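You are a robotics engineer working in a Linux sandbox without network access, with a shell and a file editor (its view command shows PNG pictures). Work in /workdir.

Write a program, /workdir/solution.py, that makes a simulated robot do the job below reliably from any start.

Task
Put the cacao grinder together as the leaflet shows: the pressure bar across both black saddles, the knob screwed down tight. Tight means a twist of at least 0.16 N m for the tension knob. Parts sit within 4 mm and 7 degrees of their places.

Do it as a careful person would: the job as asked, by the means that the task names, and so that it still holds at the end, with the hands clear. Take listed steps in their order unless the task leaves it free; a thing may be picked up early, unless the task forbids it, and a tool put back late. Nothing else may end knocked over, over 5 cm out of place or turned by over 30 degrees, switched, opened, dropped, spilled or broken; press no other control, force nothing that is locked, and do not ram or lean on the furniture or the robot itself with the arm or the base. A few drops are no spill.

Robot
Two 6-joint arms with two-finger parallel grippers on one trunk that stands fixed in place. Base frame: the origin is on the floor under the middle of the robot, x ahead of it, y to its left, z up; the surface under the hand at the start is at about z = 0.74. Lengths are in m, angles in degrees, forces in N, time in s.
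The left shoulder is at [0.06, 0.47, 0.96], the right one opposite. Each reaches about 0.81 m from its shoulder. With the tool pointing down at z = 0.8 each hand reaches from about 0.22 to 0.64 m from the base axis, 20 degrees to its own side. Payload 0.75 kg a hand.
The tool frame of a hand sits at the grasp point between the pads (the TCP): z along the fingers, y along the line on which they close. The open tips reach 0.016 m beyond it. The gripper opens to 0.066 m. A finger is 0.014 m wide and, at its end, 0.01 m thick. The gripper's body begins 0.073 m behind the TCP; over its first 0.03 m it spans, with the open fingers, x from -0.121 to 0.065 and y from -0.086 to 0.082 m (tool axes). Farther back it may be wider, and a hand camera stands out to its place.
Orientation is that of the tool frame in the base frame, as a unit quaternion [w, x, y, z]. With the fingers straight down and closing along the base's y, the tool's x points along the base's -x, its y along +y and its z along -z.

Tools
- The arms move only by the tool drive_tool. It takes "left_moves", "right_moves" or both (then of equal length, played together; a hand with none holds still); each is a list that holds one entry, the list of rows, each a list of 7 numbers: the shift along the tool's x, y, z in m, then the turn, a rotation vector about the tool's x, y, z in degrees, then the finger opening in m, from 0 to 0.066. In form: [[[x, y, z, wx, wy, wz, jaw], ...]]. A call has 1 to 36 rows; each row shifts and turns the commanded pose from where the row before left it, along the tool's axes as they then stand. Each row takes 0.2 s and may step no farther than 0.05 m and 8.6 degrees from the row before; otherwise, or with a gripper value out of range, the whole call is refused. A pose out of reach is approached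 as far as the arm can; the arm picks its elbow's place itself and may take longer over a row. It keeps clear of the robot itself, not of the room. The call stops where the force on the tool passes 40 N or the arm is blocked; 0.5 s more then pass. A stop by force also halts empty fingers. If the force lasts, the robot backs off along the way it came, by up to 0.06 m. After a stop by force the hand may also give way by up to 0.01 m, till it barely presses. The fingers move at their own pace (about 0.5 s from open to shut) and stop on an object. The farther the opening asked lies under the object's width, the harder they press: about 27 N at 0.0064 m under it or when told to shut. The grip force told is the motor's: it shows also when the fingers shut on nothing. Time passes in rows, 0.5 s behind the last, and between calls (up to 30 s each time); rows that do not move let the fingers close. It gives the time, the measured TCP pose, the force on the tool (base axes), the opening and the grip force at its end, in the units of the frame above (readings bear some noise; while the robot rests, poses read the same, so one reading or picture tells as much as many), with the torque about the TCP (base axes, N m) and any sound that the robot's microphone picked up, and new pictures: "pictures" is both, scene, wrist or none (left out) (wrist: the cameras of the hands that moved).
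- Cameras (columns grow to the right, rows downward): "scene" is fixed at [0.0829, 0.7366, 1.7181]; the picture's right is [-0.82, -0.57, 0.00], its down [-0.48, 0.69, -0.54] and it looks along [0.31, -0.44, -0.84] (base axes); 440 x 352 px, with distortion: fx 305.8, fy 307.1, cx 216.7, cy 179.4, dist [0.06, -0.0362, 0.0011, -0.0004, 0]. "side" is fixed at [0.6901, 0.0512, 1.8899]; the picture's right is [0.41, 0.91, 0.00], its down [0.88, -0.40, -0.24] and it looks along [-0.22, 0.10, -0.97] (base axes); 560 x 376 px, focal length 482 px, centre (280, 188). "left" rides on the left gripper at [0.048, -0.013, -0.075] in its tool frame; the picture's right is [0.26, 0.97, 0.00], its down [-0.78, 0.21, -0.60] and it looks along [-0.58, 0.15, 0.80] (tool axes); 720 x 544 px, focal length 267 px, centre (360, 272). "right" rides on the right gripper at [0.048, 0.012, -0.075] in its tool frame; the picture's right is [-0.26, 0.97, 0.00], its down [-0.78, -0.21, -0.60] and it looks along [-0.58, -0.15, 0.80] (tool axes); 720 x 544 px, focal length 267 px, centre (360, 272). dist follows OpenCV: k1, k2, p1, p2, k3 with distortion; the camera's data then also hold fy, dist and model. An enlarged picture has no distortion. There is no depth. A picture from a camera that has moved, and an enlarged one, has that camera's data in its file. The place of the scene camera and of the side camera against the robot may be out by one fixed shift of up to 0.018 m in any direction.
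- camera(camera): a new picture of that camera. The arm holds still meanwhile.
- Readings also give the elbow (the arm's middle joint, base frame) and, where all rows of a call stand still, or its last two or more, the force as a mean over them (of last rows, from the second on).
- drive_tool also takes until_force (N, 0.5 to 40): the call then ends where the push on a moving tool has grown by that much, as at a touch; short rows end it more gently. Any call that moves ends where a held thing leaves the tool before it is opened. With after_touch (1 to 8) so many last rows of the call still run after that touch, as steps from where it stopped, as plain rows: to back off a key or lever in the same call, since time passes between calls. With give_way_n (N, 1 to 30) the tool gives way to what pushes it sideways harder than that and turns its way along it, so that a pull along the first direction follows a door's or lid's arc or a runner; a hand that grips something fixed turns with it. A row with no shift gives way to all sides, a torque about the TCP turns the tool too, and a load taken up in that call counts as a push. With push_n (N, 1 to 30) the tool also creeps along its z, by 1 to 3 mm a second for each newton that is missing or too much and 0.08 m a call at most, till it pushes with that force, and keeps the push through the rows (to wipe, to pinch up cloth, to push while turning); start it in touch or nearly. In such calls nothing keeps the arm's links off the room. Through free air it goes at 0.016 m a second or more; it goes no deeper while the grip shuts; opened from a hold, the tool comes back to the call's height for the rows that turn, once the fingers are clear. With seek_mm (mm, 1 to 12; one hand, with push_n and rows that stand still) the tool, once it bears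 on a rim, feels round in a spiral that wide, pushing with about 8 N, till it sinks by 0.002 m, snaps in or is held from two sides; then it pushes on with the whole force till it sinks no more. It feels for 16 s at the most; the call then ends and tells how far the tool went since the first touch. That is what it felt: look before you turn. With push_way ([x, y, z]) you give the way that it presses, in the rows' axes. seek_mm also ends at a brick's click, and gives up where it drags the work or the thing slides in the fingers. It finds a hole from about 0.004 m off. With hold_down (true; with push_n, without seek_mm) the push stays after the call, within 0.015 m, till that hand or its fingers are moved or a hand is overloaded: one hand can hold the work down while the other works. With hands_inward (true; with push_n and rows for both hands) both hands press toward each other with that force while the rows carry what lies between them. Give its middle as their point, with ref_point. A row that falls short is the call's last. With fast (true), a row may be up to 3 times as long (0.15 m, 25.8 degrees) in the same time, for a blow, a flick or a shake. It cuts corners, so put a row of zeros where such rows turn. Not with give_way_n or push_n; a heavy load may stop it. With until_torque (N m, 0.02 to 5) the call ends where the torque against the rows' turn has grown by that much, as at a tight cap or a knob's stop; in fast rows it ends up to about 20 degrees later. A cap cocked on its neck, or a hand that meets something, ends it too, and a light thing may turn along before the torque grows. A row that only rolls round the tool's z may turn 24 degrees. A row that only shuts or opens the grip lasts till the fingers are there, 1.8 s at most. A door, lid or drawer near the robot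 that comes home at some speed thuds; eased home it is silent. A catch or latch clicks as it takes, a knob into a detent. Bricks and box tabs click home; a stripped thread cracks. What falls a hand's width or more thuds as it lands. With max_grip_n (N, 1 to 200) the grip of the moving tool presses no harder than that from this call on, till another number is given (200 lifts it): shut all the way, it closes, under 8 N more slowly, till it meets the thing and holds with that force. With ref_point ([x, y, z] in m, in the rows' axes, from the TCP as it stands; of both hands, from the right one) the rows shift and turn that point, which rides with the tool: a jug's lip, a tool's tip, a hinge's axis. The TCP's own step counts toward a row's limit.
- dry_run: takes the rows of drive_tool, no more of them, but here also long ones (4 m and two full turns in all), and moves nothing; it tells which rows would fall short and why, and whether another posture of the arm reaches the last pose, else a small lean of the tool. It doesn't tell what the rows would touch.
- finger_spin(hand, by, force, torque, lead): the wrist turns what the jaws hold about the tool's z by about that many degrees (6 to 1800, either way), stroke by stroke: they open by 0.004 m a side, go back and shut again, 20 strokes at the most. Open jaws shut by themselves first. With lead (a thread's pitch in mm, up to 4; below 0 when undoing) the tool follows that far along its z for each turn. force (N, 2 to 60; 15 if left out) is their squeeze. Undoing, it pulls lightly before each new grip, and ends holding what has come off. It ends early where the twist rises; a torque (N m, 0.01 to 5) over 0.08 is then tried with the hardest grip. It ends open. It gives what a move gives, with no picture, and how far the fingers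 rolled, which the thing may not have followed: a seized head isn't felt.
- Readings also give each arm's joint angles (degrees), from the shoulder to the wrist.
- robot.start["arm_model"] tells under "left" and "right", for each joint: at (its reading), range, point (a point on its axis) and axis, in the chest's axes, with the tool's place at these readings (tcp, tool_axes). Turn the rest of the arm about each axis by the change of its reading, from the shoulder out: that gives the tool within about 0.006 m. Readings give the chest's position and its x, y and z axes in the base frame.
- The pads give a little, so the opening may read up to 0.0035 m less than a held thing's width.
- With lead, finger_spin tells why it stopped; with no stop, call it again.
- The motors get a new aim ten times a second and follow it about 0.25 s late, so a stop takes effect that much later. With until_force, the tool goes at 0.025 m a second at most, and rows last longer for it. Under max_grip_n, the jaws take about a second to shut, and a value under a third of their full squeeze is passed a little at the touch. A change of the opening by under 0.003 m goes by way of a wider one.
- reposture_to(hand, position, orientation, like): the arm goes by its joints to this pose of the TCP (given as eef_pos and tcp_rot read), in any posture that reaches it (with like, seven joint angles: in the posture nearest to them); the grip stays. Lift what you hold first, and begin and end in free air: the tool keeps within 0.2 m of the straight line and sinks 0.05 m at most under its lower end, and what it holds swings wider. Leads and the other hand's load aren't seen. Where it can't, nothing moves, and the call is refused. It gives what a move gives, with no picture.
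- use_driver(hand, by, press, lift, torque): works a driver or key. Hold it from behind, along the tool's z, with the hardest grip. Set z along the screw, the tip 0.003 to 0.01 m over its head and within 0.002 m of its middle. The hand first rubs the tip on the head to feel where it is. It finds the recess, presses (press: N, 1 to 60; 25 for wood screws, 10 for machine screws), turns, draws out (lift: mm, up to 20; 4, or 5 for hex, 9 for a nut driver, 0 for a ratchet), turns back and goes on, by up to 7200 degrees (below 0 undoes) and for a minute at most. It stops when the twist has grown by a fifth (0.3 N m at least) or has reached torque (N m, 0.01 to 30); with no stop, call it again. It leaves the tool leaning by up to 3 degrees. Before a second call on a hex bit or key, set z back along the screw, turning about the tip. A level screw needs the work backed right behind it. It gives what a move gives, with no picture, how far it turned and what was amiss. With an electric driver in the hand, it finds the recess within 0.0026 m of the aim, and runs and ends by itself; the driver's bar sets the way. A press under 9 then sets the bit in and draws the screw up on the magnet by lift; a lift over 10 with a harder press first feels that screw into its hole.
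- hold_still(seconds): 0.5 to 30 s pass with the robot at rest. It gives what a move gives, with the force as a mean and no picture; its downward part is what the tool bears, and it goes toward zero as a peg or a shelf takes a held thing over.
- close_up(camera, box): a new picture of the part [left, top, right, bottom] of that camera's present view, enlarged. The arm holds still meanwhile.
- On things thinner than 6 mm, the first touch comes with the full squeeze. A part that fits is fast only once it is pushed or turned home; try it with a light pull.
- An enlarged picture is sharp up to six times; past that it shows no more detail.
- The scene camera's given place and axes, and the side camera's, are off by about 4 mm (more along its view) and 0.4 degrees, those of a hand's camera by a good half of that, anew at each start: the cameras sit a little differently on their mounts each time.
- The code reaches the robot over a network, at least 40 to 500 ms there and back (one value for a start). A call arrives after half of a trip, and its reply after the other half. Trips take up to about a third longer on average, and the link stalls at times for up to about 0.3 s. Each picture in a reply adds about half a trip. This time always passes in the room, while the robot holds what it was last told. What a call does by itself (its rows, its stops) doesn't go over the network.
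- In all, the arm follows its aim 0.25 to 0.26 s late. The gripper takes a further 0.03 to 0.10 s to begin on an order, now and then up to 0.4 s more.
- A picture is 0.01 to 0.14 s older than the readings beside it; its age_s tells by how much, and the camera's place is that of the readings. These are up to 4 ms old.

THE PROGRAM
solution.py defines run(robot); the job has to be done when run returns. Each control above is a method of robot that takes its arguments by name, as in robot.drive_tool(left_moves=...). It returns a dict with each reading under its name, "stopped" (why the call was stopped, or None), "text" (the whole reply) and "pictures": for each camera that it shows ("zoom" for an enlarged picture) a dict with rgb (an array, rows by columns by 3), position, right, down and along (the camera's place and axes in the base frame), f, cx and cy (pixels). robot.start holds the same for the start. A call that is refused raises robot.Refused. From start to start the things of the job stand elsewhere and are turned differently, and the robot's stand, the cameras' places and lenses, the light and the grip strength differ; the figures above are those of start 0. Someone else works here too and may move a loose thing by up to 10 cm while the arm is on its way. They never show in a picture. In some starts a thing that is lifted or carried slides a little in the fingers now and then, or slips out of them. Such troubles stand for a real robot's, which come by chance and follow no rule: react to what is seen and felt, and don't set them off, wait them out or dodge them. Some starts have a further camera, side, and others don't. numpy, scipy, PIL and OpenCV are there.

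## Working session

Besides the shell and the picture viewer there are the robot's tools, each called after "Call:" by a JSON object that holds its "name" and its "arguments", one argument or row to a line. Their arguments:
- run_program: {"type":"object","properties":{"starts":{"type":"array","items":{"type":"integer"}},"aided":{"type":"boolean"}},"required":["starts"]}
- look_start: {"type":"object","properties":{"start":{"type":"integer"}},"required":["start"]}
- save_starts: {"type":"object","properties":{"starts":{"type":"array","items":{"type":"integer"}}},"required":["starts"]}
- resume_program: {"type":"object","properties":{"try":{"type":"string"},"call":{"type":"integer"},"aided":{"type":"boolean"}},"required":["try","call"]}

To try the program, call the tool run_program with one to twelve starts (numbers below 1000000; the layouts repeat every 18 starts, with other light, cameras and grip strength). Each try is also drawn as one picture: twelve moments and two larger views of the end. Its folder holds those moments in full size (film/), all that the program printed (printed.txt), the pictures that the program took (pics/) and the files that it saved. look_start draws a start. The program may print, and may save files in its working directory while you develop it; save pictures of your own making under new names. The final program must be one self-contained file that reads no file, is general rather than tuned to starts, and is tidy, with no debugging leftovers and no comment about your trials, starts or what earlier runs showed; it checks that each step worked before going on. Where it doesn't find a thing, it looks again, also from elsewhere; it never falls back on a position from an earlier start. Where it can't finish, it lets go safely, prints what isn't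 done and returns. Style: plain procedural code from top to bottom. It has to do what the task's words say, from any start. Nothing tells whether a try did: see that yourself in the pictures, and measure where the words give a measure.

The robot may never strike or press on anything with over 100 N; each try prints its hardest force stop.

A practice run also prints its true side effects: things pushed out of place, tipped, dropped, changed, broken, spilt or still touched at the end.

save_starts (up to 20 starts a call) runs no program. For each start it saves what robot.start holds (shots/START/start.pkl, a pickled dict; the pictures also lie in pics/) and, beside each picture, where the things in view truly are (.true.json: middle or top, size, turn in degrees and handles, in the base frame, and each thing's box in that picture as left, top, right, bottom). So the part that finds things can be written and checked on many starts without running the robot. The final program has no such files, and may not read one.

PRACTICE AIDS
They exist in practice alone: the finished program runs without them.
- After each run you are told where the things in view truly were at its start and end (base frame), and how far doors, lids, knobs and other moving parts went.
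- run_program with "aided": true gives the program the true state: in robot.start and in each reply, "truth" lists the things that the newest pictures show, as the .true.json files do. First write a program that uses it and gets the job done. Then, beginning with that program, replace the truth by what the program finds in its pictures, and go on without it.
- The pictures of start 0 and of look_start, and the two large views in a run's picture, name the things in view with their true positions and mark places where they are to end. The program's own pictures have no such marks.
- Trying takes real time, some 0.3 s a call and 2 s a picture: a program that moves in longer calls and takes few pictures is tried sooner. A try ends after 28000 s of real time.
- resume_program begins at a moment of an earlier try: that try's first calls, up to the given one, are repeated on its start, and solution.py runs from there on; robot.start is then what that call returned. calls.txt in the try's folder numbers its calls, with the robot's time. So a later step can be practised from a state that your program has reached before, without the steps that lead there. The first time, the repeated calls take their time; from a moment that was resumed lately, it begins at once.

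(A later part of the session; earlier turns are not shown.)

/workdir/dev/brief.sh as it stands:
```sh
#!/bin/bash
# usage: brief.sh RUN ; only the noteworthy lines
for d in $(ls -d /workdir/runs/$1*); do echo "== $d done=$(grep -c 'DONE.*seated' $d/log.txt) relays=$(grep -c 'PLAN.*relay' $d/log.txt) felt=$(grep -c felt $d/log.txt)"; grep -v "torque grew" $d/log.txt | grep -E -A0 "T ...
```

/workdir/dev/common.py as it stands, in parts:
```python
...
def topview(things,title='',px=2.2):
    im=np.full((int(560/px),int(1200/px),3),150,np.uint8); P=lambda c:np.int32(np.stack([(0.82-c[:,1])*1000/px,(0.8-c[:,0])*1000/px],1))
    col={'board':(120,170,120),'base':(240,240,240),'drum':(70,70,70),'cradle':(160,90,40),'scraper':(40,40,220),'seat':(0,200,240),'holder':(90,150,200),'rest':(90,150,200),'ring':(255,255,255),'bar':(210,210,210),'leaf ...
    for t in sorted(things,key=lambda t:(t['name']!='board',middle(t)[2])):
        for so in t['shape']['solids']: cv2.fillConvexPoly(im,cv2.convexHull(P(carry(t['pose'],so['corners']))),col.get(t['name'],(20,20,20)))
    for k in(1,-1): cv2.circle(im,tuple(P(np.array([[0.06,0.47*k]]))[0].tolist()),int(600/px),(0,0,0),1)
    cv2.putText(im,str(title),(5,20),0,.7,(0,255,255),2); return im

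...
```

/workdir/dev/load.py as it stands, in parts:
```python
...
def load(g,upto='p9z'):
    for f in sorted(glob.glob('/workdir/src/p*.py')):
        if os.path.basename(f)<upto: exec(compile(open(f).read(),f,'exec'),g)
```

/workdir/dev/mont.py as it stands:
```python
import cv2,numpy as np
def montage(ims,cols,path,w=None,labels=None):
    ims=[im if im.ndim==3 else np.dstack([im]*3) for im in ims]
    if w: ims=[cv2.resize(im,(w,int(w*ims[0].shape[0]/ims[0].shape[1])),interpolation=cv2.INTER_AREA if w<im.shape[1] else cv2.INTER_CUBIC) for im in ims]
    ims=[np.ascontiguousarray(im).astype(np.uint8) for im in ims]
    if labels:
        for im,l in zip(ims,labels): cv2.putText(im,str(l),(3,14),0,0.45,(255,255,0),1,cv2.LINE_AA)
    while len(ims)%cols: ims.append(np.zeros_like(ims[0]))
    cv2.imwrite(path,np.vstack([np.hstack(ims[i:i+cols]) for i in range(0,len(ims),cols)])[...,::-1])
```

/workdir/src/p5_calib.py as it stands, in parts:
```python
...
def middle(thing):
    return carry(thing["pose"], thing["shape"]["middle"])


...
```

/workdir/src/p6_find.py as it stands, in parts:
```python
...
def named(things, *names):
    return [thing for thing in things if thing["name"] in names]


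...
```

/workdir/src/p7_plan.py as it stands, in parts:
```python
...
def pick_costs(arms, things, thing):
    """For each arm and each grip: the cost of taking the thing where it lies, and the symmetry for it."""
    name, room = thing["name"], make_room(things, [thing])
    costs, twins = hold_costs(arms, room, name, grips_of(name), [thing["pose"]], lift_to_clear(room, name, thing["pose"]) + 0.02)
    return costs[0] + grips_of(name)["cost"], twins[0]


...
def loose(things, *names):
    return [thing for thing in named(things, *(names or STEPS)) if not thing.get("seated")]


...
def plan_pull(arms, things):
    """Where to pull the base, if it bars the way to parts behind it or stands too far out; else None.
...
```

Call:
{"name": "run_program", "arguments": {
  "starts": [1,5,7,9,17],
  "aided": true
}}

```text
start 1: the program ran to its end; ended at 1245 s after 631 calls; force stops 0; side effects: none; picture: runs/036_start1/film.png
truly, at the start (base frame, m): grinder base middle [0.517, 0.167, 0.858], turned -91.0 degrees; grinder drum middle [0.541, 0.47, 0.79], turned -67.0 degrees; thrust ring middle [0.314, 0.154, 0.758], turned 177.0 degrees; runner cradle middle [0.547, -0.049, 0.783], turned -91.0 degrees; stone runner middle [0.341, 0.309, 0.78], turned 10.0 degrees; runner saddle middle [0.418, -0.021, 0.773], turned -91.0 degrees; drum scraper middle [0.526, -0.268, 0.754], turned 76.0 degrees; spring seat middle [0.652, 0.246, 0.758], turned -120.0 degrees; stone runner middle [0.313, 0.427, 0.78], turned 34.0 degrees; runner saddle middle [0.314, -0.117, 0.773], turned 79.0 degrees; drum scraper middle [0.668, -0.107, 0.779], turned -58.0 degrees; spring seat middle [0.674, 0.159, 0.744], turned -176.0 degrees; pressure bar middle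 [0.356, -0.1, 0.759], turned -91.0 degrees; pressure spring middle [0.311, 0.112, 0.764], turned 12.0 degrees; tension knob middle [0.312, 0.225, 0.766], turned 48.0 degrees; green cutting board middle [0.477, 0.168, 0.747], turned -91.0 degrees
truly, at the end (base frame, m): grinder base middle [0.517, 0.167, 0.858], turned -91.0 degrees; grinder drum middle [0.517, 0.166, 0.864], turned -67.0 degrees; thrust ring middle [0.517, 0.166, 0.882], turned 178.0 degrees; runner cradle middle [0.517, 0.167, 0.874], turned -89.0 degrees; stone runner middle [0.516, 0.216, 0.866], turned 91.0 degrees; runner saddle middle [0.517, 0.218, 0.889], turned -89.0 degrees; drum scraper middle [0.455, 0.165, 0.881], turned 1.0 degrees; spring seat middle [0.517, 0.167, 0.922], turned 68.0 degrees; stone runner middle [0.519, 0.114, 0.866], turned 91.0 degrees; runner saddle middle [0.519, 0.115, 0.889], turned 91.0 degrees; drum scraper middle [0.58, 0.168, 0.881], turned -179.0 degrees; spring seat middle [0.674, 0.159, 0.744], turned -176.0 degrees; pressure bar middle [0.517, 0.167, 0.913], turned -90.0 degrees; pressure spring middle [0.516, 0.166, 0.936], turned 126.0 degrees; tension knob middle [0.312, 0.225, 0.766], turned 48.0 degrees; runner rest middle [0.369, 0.47, 0.759], turned -91.0 degrees
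Not done: these parts are not fitted: seat, knob

start 5: the program ran to its end; ended at 1590 s after 703 calls; force stops 0; side effects: none; picture: runs/036_start5/film.png
truly, at the start (base frame, m): grinder base middle [0.512, 0.21, 0.858], turned -90.0 degrees; grinder drum middle [0.533, 0.445, 0.79], turned -90.0 degrees; thrust ring middle [0.387, 0.341, 0.758], turned 174.0 degrees; runner cradle middle [0.54, -0.024, 0.783], turned 96.0 degrees; stone runner middle [0.386, 0.696, 0.766], turned -28.0 degrees; runner saddle middle [0.299, 0.094, 0.773], turned 99.0 degrees; drum scraper middle [0.588, -0.213, 0.758], turned -53.0 degrees; spring seat middle [0.643, 0.095, 0.758], turned -159.0 degrees; stone runner middle [0.373, 0.419, 0.78], turned -115.0 degrees; runner saddle middle [0.357, -0.005, 0.773], turned -160.0 degrees; drum scraper middle [0.608, -0.264, 0.745], turned 160.0 degrees; spring seat middle [0.382, -0.098, 0.758], turned -37.0 degrees; pressure bar middle [0.411, -0.167, 0.759], turned 171.0 degrees; pressure spring middle [0.299, 0.297, 0.764], turned -17.0 degrees; tension knob middle [0.388, 0.055, 0.766], turned -59.0 degrees; green cutting board middle [0.473, 0.21, 0.747], turned -90.0 degrees
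truly, at the end (base frame, m): grinder base middle [0.428, 0.221, 0.858], turned -88.0 degrees; grinder drum middle [0.429, 0.221, 0.864], turned 162.0 degrees; thrust ring middle [0.429, 0.221, 0.882], turned 162.0 degrees; runner cradle middle [0.429, 0.221, 0.874], turned 90.0 degrees; stone runner middle [0.43, 0.171, 0.866], turned -89.0 degrees; runner saddle middle [0.429, 0.273, 0.889], turned -90.0 degrees; drum scraper middle [0.366, 0.221, 0.881], turned 1.0 degrees; spring seat middle [0.429, 0.221, 0.922], turned -13.0 degrees; stone runner middle [0.429, 0.272, 0.866], turned 90.0 degrees; runner saddle middle [0.43, 0.169, 0.889], turned 91.0 degrees; drum scraper middle [0.491, 0.221, 0.881], turned -180.0 degrees; spring seat middle [0.429, 0.22, 0.95], turned 86.0 degrees; pressure bar middle [0.429, 0.221, 0.913], turned 91.0 degrees; pressure spring middle [0.43, 0.222, 0.936], turned 130.0 degrees; tension knob middle [0.429, 0.221, 0.967], turned 12.0 degrees; runner rest middle [0.357, 0.521, 0.759], turned -90.0 degrees
The grinder is put together and its knob is tight.

start 7: the program crashed; ended at 224 s after 96 calls; force stops 0; side effects: mill saddle0 is still touched; picture: runs/036_start7/film.png
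truly, at the start (base frame, m): grinder base middle [0.634, 0.232, 0.858], turned 3.0 degrees; grinder drum middle [0.603, 0.54, 0.79], turned -116.0 degrees; thrust ring middle [0.692, 0.375, 0.758], turned -135.0 degrees; runner cradle middle [0.607, 0.033, 0.783], turned -89.0 degrees; stone runner middle [0.447, 0.717, 0.765], turned -97.0 degrees; runner saddle middle [0.47, 0.264, 0.773], turned -25.0 degrees; drum scraper middle [0.576, -0.177, 0.757], turned -140.0 degrees; spring seat middle [0.362, 0.377, 0.758], turned 50.0 degrees; stone runner middle [0.435, 0.411, 0.78], turned 82.0 degrees; runner saddle middle [0.387, 0.119, 0.773], turned -7.0 degrees; drum scraper middle [0.453, -0.12, 0.759], turned 77.0 degrees; spring seat middle [0.346, 0.434, 0.758], turned 127.0 degrees; pressure bar middle [0.393, 0.232, 0.759], turned -70.0 degrees; pressure spring middle [0.629, 0.389, 0.764], turned 18.0 degrees; tension knob middle [0.368, -0.037, 0.766], turned 128.0 degrees; scraper holder middle [0.619, -0.112, 0.774], turned -89.0 degrees
truly, at the end (base frame, m): grinder base middle [0.634, 0.232, 0.858], turned 3.0 degrees; grinder drum middle [0.603, 0.54, 0.79], turned -116.0 degrees; thrust ring middle [0.692, 0.375, 0.758], turned -135.0 degrees; runner cradle middle [0.607, 0.033, 0.783], turned -89.0 degrees; stone runner middle [0.455, 0.783, 0.765], turned -96.0 degrees; runner saddle middle [0.469, 0.266, 0.829], turned -25.0 degrees; drum scraper middle [0.576, -0.177, 0.757], turned -140.0 degrees; spring seat middle [0.362, 0.377, 0.758], turned 50.0 degrees; stone runner middle [0.435, 0.411, 0.78], turned 82.0 degrees; runner saddle middle [0.387, 0.119, 0.773], turned -7.0 degrees; drum scraper middle [0.453, -0.12, 0.759],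 turned 77.0 degrees; spring seat middle [0.346, 0.434, 0.758], turned 127.0 degrees; pressure bar middle [0.393, 0.232, 0.759], turned -70.0 degrees; pressure spring middle [0.629, 0.389, 0.764], turned 18.0 degrees; tension knob middle [0.368, -0.037, 0.766], turned 128.0 degrees; green cutting board middle [0.528, 0.246, 0.747], turned -89.0 degrees
ne 248, in run
    make_way(arms, things)
    ~~~~~~~~^^^^^^^^^^^^^^
  File "<string>", line 31, in <lambda>
  File "<string>", line 177, in _
  File "<string>", line 31, in <lambda>
  File "<string>", line 166, in _
  File "/workdir/src/p9_main.py", line 199, in make_way
    carry_out(plan, arms, things)
    ~~~~~~~~~^^^^^^^^^^^^^^^^^^^^
  File "<string>", line 31, in <lambda>
  File "<string>", line 103, in _
  File "/workdir/src/p9_main.py", line 162, in carry_out
    trouble = pick_up(plan, things) or put_down(plan, things)
                                       ~~~~~~~~^^^^^^^^^^^^^^
  File "/workdir/src/p8_act.py", line 348, in put_down
    trouble = bring_over(plan, things)
  File "<string>", line 31, in <lambda>
  File "<string>", line 109, in _
  File "/workdir/src/p8_act.py", line 313, in bring_over
    carrier, room = seats(thing["name"], things)[1], make_room(things, [thing])
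                    ~~~~~^^^^^^^^^^^^^^^^^^^^^^^
  File "/workdir/src/p7_plan.py", line 364, in seats
    carrier = named(done, "cradle")[0]
              ~~~~~~~~~~~~~~~~~~~~~^^^
IndexError: list index out of range

During handling of the above exception, another exception occurred:

Traceback (most recent call last):
  File "solution.py", line 11, in run
    else: real_run(robot)
          ~~~~~~~~^^^^^^^
  File "/workdir/src/p9_main.py", line 256, in run
    lay_down(arm, arms, things)
    ~~~~~~~~^^^^^^^^^^^^^^^^^^^
  File "<string>", line 31, in <lambda>
  File "<string>", line 112, in _
  File "/workdir/src/p8_act.py", line 384, in lay_down
    if put_down({"arm": arm, "thing": thing, "to": target, "final": False, "drop": 0}, things) and holds(arm):
       ~~~~~~~~^^^^^^^^^^^^^^^^^^^^^^^^^^^^^^^^^^^^^^^^^^^^^^^^^^^^^^^^^^^^^^^^^^^^^^^^^^^^^^^
  File "/workdir/src/p8_act.py", line 348, in put_down
    trouble = bring_over(plan, things)
  File "<string>", line 31, in <lambda>
  File "<string>", line 109, in _
  File "/workdir/src/p8_act.py", line 313, in bring_over
    carrier, room = seats(thing["name"], things)[1], make_room(things, [thing])
                    ~~~~~^^^^^^^^^^^^^^^^^^^^^^^
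  File "/workdir/src/p7_plan.py", line 364, in seats
    carrier = named(done, "cradle")[0]
              ~~~~~~~~~~~~~~~~~~~~~^^^
IndexError: list index out of range

start 9: the program ran to its end; ended at 1384 s after 708 calls; force stops 0; side effects: none; picture: runs/036_start9/film.png
truly, at the start (base frame, m): grinder base middle [0.519, 0.179, 0.858], turned -90.0 degrees; grinder drum middle [0.57, 0.393, 0.79], turned 91.0 degrees; thrust ring middle [0.334, 0.276, 0.758], turned 126.0 degrees; runner cradle middle [0.554, -0.036, 0.783], turned -90.0 degrees; stone runner middle [0.348, 0.577, 0.78], turned -62.0 degrees; runner saddle middle [0.543, -0.273, 0.759], turned -178.0 degrees; drum scraper middle [0.418, -0.103, 0.759], turned 30.0 degrees; spring seat middle [0.35, 0.343, 0.758], turned 78.0 degrees; stone runner middle [0.317, 0.414, 0.78], turned 106.0 degrees; runner saddle middle [0.472, -0.156, 0.773], turned -90.0 degrees; drum scraper middle [0.624, -0.256, 0.754], turned 134.0 degrees; spring seat middle [0.307, 0.031, 0.758], turned 141.0 degrees; pressure bar middle [0.353, -0.08, 0.759], turned -108.0 degrees; pressure spring middle [0.421, 0.461, 0.764], turned -123.0 degrees; tension knob middle [0.43, -0.011, 0.766], turned -165.0 degrees; green cutting board middle [0.479, 0.179, 0.747], turned -90.0 degrees
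truly, at the end (base frame, m): grinder base middle [0.519, 0.179, 0.858], turned -90.0 degrees; grinder drum middle [0.52, 0.179, 0.864], turned 101.0 degrees; thrust ring middle [0.52, 0.178, 0.882], turned -135.0 degrees; runner cradle middle [0.52, 0.179, 0.874], turned 90.0 degrees; stone runner middle [0.519, 0.23, 0.866], turned -90.0 degrees; runner saddle middle [0.519, 0.23, 0.889], turned -90.0 degrees; drum scraper middle [0.582, 0.179, 0.881], turned 0.0 degrees; spring seat middle [0.52, 0.179, 0.95], turned -177.0 degrees; stone runner middle [0.521, 0.127, 0.866], turned 90.0 degrees; runner saddle middle [0.52, 0.129, 0.889], turned -90.0 degrees; drum scraper middle [0.457, 0.178, 0.881], turned 0.0 degrees; spring seat middle [0.519, 0.179, 0.922], turned -68.0 degrees; pressure bar middle [0.52, 0.179, 0.913], turned -92.0 degrees; pressure spring middle [0.52, 0.177, 0.936], turned -29.0 degrees; tension knob middle [0.52, 0.179, 0.967], turned 15.0 degrees; runner rest middle [0.365, 0.48, 0.759], turned -90.0 degrees
The grinder is put together and its knob is tight.

start 17: the program ran to its end; ended at 1513 s after 728 calls; force stops 1, the hardest at 40 N; side effects: none; picture: runs/036_start17/film.png
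truly, at the start (base frame, m): grinder base middle [0.511, 0.16, 0.858], turned -90.0 degrees; grinder drum middle [0.557, 0.395, 0.79], turned -162.0 degrees; thrust ring middle [0.366, 0.174, 0.758], turned -54.0 degrees; runner cradle middle [0.581, -0.069, 0.783], turned -5.0 degrees; stone runner middle [0.386, 0.561, 0.78], turned -87.0 degrees; runner saddle middle [0.414, 0.012, 0.773], turned 101.0 degrees; drum scraper middle [0.594, -0.263, 0.779], turned -177.0 degrees; spring seat middle [0.297, 0.015, 0.758], turned -180.0 degrees; stone runner middle [0.356, 0.42, 0.784], turned -90.0 degrees; runner saddle middle [0.468, -0.088, 0.773], turned -101.0 degrees; drum scraper middle [0.336, -0.208, 0.764], turned -34.0 degrees; spring seat middle [0.37, 0.06, 0.758], turned -111.0 degrees; pressure bar middle [0.357, -0.11, 0.759], turned -90.0 degrees; pressure spring middle [0.334, 0.361, 0.764], turned -127.0 degrees; tension knob middle [0.465, -0.238, 0.766], turned -118.0 degrees; scraper holder middle [0.557, -0.199, 0.774], turned -90.0 degrees
truly, at the end (base frame, m): grinder base middle [0.511, 0.161, 0.858], turned -90.0 degrees; grinder drum middle [0.511, 0.16, 0.864], turned -160.0 degrees; thrust ring middle [0.512, 0.16, 0.882], turned -59.0 degrees; runner cradle middle [0.512, 0.161, 0.874], turned 90.0 degrees; stone runner middle [0.513, 0.213, 0.866], turned -90.0 degrees; runner saddle middle [0.512, 0.212, 0.889], turned -90.0 degrees; drum scraper middle [0.45, 0.161, 0.881], turned 0.0 degrees; spring seat middle [0.512, 0.16, 0.922], turned 139.0 degrees; stone runner middle [0.512, 0.111, 0.866], turned -90.0 degrees; runner saddle middle [0.511, 0.111, 0.889], turned 90.0 degrees; drum scraper middle [0.574, 0.16, 0.881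], turned 0.0 degrees; spring seat middle [0.511, 0.161, 0.95], turned 141.0 degrees; pressure bar middle [0.512, 0.16, 0.913], turned -90.0 degrees; pressure spring middle [0.511, 0.161, 0.936], turned 173.0 degrees; tension knob middle [0.512, 0.161, 0.967], turned -134.0 degrees; runner rest middle [0.355, 0.461, 0.759], turned -90.0 degrees
The grinder is put together and its knob is tight.
```

```bash
cd /workdir; dev/brief.sh 036 130
```

```text
== /workdir/runs/036_start1 done=12 relays=4 felt=1
[83 128] INSPECT [322. 425. 754.] ['runner'] -> [('runner', array([321., 426., 780.]), np.float64(0.44))]
[90 151] INSPECT [ 360. -103.  754.] ['bar'] -> [('bar', array([ 360., -102.,  759.]), np.float64(0.64))]
[113 226] DONE seat   [327, 45, 758, 0, -53.0]
[202 419] DONE cradle   [536, -50, 783, 0, -15.0]
[272 554] LAY DOWN
[287 587] BIG AGAIN base True [0.5 0.8 0.4] [ 0.2 -0.   0.3]
[288 587] TROUBLE runner seat not there  [531, 373, 780, 8, 1.0]
[298 612] STOPPED drive_tool stopped in row 8 (left hand): the held thing left the tool; the commanded pose is now the measured on
[314 637] INSPECT [533. 364. 754.] ['runner'] -> [('runner', array([534., 365., 780.]), np.float64(0.48))]
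[314 637] TROUBLE runner slipped  [525, 368, 780, 17, 2.0]
[331 674] STOPPED drive_tool stopped in row 2 (left hand): it sank and bears again, or is held from two sides; the commanded pose 
[347 704] LAY DOWN
[361 730] BIG AGAIN base True [-1.7  0.2 -1.2] [-0.1  0.   2.9]
[369 745] TROUBLE saddle seat not there  [387, 29, 773, 0, 0.0]
[442 887] DONE scraper   [450, -92, 759, 85, -120.0]
[497 996] DONE scraper   [435, -17, 759, 85, 90.0]
[630 1238] GAVE UP seat
[631 1245] END cpu 360 rss 506
== /workdir/runs/036_start17 done=14 relays=5 felt=4
[83 136] INSPECT [389. 563. 754.] ['runner'] -> [('runner', array([389., 563., 780.]), np.float64(0.39))]
[90 151] INSPECT [ 360. -109.  754.] ['bar'] -> [('bar', array([ 360., -110.,  759.]), np.float64(0.62))]
[169 346] DONE cradle   [314, 140, 783, 0, 0.0]
[244 511] STOPPED drive_tool stopped in row 2 (left hand): the force on the tool passed its limit at 40 N (the readings are from a
[304 649] DONE saddle   [405, -9, 773, 0, 180.0]
[327 707] STOPPED drive_tool stopped in row 2 (left hand): it sank and bears again, or is held from two sides; the commanded pose 
[351 753] DONE scraper   [463, -85, 759, 85, -121.0]
[400 857] DONE scraper   [462, -85, 759, 85, -120.0]
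[555 1149] DONE knob   [329, -24, 766, 0, 89.0]
[727 1509] SCREW None [  0.1   0.9 201.4] [ -1.2  -2.2 153.6]
[728 1513] END cpu 364 rss 555
== /workdir/runs/036_start5 done=14 relays=6 felt=0
[83 161] INSPECT [397. 699. 740.] ['runner'] -> [('runner', array([397., 702., 766.]), np.float64(0.34))]
[83 161] PULL [-85.   0.   0.] -53
[98 232] BIG AGAIN base True [-0.4  0.  -2.2] [0.1 0.1 1.5]
[115 283] DONE seat   [568, 595, 758, 0, 147.0]
[195 467] DONE cradle   [492, -4, 783, 0, 90.0]
[340 784] DONE scraper   [360, -34, 759, 85, 90.0]
[390 891] TROUBLE scraper missed  [629, -227, 753, 93, -73.0]
[409 933] DONE scraper   [357, -34, 759, 85, -90.0]
[461 1046] DONE bar   [313, 12, 759, 0, -90.0]
[702 1583] SCREW None [ -0.1   0.5 201.2] [ -1.   -1.9 153.3]
[703 1589] END cpu 367 rss 526
== /workdir/runs/036_start7 done=0 relays=1 felt=0
[83 164] INSPECT [385. 121. 754.] ['saddle'] -> [('saddle', array([386., 121., 773.]), np.float64(0.62))]
[89 178] INSPECT [443. 741. 740.] ['runner'] -> [('runner', array([447., 773., 766.]), np.float64(0.46))]
[95 222] EXCEPTION Traceback (most recent call last):
IndexError: list index out of range
[96 224] LAY DOWN
== /workdir/runs/036_start9 done=14 relays=5 felt=1
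[83 126] INSPECT [345. 577. 754.] ['runner'] -> [('runner', array([346., 577., 780.]), np.float64(0.44))]
[90 141] INSPECT [ 623. -257.  740.] ['scraper'] -> [('scraper', array([ 622., -257.,  755.]), np.float64(0.68))]
[176 339] DONE cradle   [318, 114, 783, 0, 1.0]
[272 534] DONE saddle   [349, 68, 773, 0, -90.0]
[318 624] DONE saddle   [349, 68, 773, 0, 90.0]
[340 684] STOPPED drive_tool stopped in row 2 (left hand): it sank and bears again, or is held from two sides; the commanded pose 
[361 729] DONE scraper   [362, 81, 759, 85, -60.0]
[407 824] DONE scraper   [468, -83, 759, 85, -151.0]
[707 1378] SCREW None [  0.4   1.2 201.6] [ -1.5  -2.3 159.3]
[708 1384] END cpu 311 rss 510
```

```bash
cd /workdir; grep -n "FOUND\|BIG \[\|SURVEY\|PLAN seat" runs/036_start1/log.txt | cut -c1-420; grep "carrier cradle" runs/036_start*/log.txt | grep False | cut -c1-120; ls runs/036_start1/ov | grep carrier | head -20 | tr '\n' ' '
```

```text
3:[77 90] SURVEY
4:[77 90] BIG [('cradle', array([552., -54.]), np.int64(18), 18), ('base', array([524., 163.]), np.int64(16), 16), ('drum', array([551., 466.]), np.int64(9), 9), ('board', array([484., 164.]), np.int64(30), 30)]
5:[77 90] FOUND ['leaf [816 186] 0.00', 'hold [ 558 -200] 0.62', 'rest [378 468] 0.66', 'scra [ 529 -273] 0.66', 'seat [681 154] 0.79', 'runn [349 306] 0.41', 'knob [321 223] 0.81', 'runn [322 425] 0.37', 'bar [ 360 -103] 0.60', 'seat [660 240] 0.78', 'scra [ 673 -113] 0.73', 'ring [320 152] 0.67', 'sadd [423 -25] 0.82', 'sadd [ 318 -119] 0.71', 'spri [317 110] 0.61'] missing []
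18:[90 151] PLAN seat left 12.8 relay tilt -45 -45 w 26 from [660. 240. 758.] to [335.  44. 758.] cpu 211
265:[308 627] FOUND ['runn [533 364] 0.38'] missing []
339:[369 745] FOUND ['sadd [393  26] 0.74'] missing []
553:[556 1096] PLAN seat left 2.8 final tilt 8 8 w 26 from [332.  43. 758.] to [524. 162. 923.] cpu 342
622:[618 1212] FOUND ['seat [681 153] 0.83'] missing []
627:[624 1226] FOUND ['seat [681 153] 0.82'] missing []
632:[630 1238] FOUND ['seat [681 154] 0.83'] missing []
runs/036_start1/log.txt:[272 554]   carrier cradle [ 0.  0. -0.] [ 0. -0.  0.] False
runs/036_start1/log.txt:[347 704]   carrier cradle [0. 0. 0.] [ 0. -0.  0.] False
125_6_carrier.jpg 125_7_carrier.jpg 163_11_carrier.jpg 163_12_carrier.jpg 217_19_carrier.jpg 217_20_carrier.jpg 249_24_carrier.jpg 249_25_carrier.jpg 272_29_carrier.jpg 272_30_carrier.jpg 323_36_carrier.jpg 323_37_carrier.jpg 347_41_carrier.jpg 347_42_carrier.jpg 382_47_carrier.jpg 382_48_carrier.jpg 409_52_carrier.jpg 409_53_carrier.jpg 458_60_carrier.jpg 458_61_carrier.jpg 
```

```bash
cd /workdir/dev; cat >> common.py <<'E'

def cp(run,call=None):
    fs=sorted(glob.glob(f'/workdir/runs/{run}/cp/*.pkl'),key=lambda f:int(os.path.basename(f)[:-4]))
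    A,things,more,_=pickle.load(open(fs[0] if call is None else f'/workdir/runs/{run}/cp/{call}.pkl','rb'))
    for t in things: t.setdefault('shape',SHAPES.get(t['name']))
    return A,things
E
ls ../runs/036_start1/cp | sort -n | tr '\n' ' '; cat > g8.py <<'E'
from common import *
import common
arms,things=cp('036_start1')
for t in loose(things,*STEPS[1:]): print(t['name'],(middle(t)*1000).round(),pick_costs(arms,things,t)[0].min().round(1))
h=common.hardship
def hh(a,th,p):
    r=h(a,th,p); print('   hardship',(named(th,'base')[0]['pose'][:2,3]*1000).round(),round(r,1)); return r
common.hardship=hh
r=plan_pull(arms,things); print(r and (named(r[0],'base')[0]['pose'][:2,3],[t['name'] for t in r[1]]))
cv2.imwrite('/tmp/a.png',topview(things,px=1.5))
E
python3 g8.py; python3 - <<'E'
import cv2,numpy as np,glob
ims=[cv2.resize(cv2.imread(f'/workdir/runs/036_start1/ov/{n}_carrier.jpg'),(480,363)) for n in('272_29','272_30','347_41','347_42')]
a=cv2.imread('/tmp/a.png'); top=np.hstack(ims[:2]); bot=np.hstack(ims[2:]); a=cv2.resize(a,(960,448))
cv2.imwrite('/tmp/b.png',np.vstack([a,top,bot]))
E
```

```text
90.pkl 113.pkl 148.pkl 181.pkl 235.pkl 262.pkl 336.pkl 394.pkl 420.pkl 475.pkl 527.pkl 556.pkl 584.pkl 612.pkl cradle [552. -54. 784.] 0.3
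scraper [ 529. -273.  751.] 1.2
seat [681. 154. 744.] inf
runner [349. 306. 780.] 0.1
knob [321. 223. 766.] 0.0
seat [660. 240. 758.] 4.2
scraper [ 673. -113.  779.] 0.7
ring [320. 152. 758.] 0.5
saddle [423. -25. 773.] 0.1
saddle [ 318. -119.  773.] 0.0
spring [317. 110. 764.] 0.2
runner [321. 426. 780.] 0.1
bar [ 360. -102.  759.] 1.4
   hardship [524. 163.] 41.4
   hardship [502. 201.] 40.4
   hardship [492. 194.] 40.4
   hardship [485. 185.] 40.4
   hardship [481. 174.] 40.4
   hardship [479. 163.] 40.4
   hardship [481. 151.] 40.4
   hardship [485. 140.] 40.4
   hardship [492. 219.] 40.4
   hardship [478. 208.] 40.4
   hardship [468. 195.] 40.4
   hardship [461. 179.] 40.4
   hardship [459. 163.] 40.4
   hardship [461. 146.] 40.4
   hardship [468. 130.] 40.4
   hardship [482. 236.] 40.4
   hardship [464. 223.] 40.4
   hardship [451. 205.] 40.4
   hardship [442. 185.] 40.4
   hardship [439. 163.] 40.4
   hardship [442. 141.] 40.4
None
```

View /tmp/b.png

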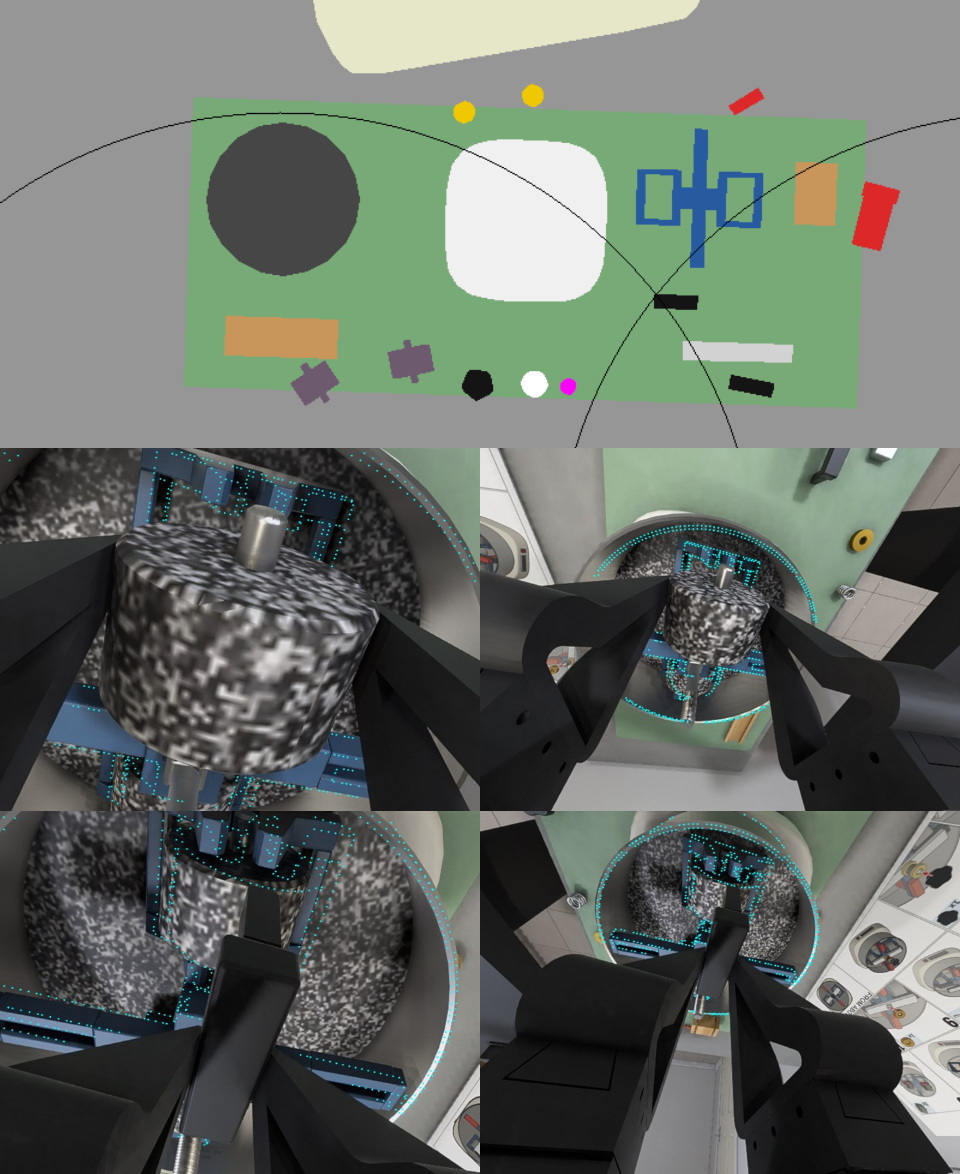

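```bash
cd /workdir; ls; wc -l src/*.py dev/*.py
```

```text
bak
dev
ov.py
pics
runs
shots
solution.py
src
start0
tr.py
    62 src/p0_head.py
   138 src/p1_shape.py
    64 src/p2_parts.py
   210 src/p3_fit.py
   229 src/p4_arm.py
   113 src/p5_calib.py
   395 src/p6_find.py
   436 src/p7_plan.py
   498 src/p8_act.py
   264 src/p9_main.py
    85 dev/base0.py
    10 dev/c1.py
    10 dev/c2.py
    11 dev/c3.py
    22 dev/c4.py
    16 dev/c5.py
     8 dev/c6.py
    12 dev/c7.py
    25 dev/c8.py
   116 dev/common.py
    25 dev/d1.py
    14 dev/d2.py
     8 dev/d3.py
    34 dev/dims.py
    12 dev/driver.py
     7 dev/ed.py
    11 dev/f1.py
     9 dev/f2.py
     8 dev/f3.py
    19 dev/f4.py
    14 dev/f5.py
     4 dev/f6.py
     6 dev/f7.py
    12 dev/f8.py
    10 dev/f9.py
    33 dev/g1.py
    15 dev/g2.py
     8 dev/g3.py
    15 dev/g4.py
    16 dev/g5.py
    13 dev/g6.py
    13 dev/g7.py
    10 dev/g8.py
   185 dev/harness.py
    10 dev/i1.py
    18 dev/i2.py
     7 dev/i3.py
     4 dev/load.py
    23 dev/m_cradle.py
    56 dev/m_rest.py
     9 dev/mont.py
    18 dev/o1.py
     4 dev/pre.py
    21 dev/probe_drag.py
    15 dev/probe_fine.py
     7 dev/probe_knob.py
    27 dev/probe_knob2.py
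     9 dev/probe_knob3.py
    21 dev/probe_seek.py
     8 dev/s1.py
    13 dev/s2.py
    35 dev/survey_probe.py
     9 dev/t1.py
     4 dev/t10.py
    18 dev/t11.py
    10 dev/t12.py
    22 dev/t13.py
     7 dev/t14.py
    32 dev/t15.py
    37 dev/t16.py
    20 dev/t17.py
    14 dev/t18.py
    16 dev/t19.py
    37 dev/t2.py
     9 dev/t20.py
     5 dev/t21.py
    14 dev/t3.py
    17 dev/t4.py
     8 dev/t5.py
     6 dev/t6.py
     4 dev/t7.py
    10 dev/t8.py
    15 dev/t9.py
  3844 total
```

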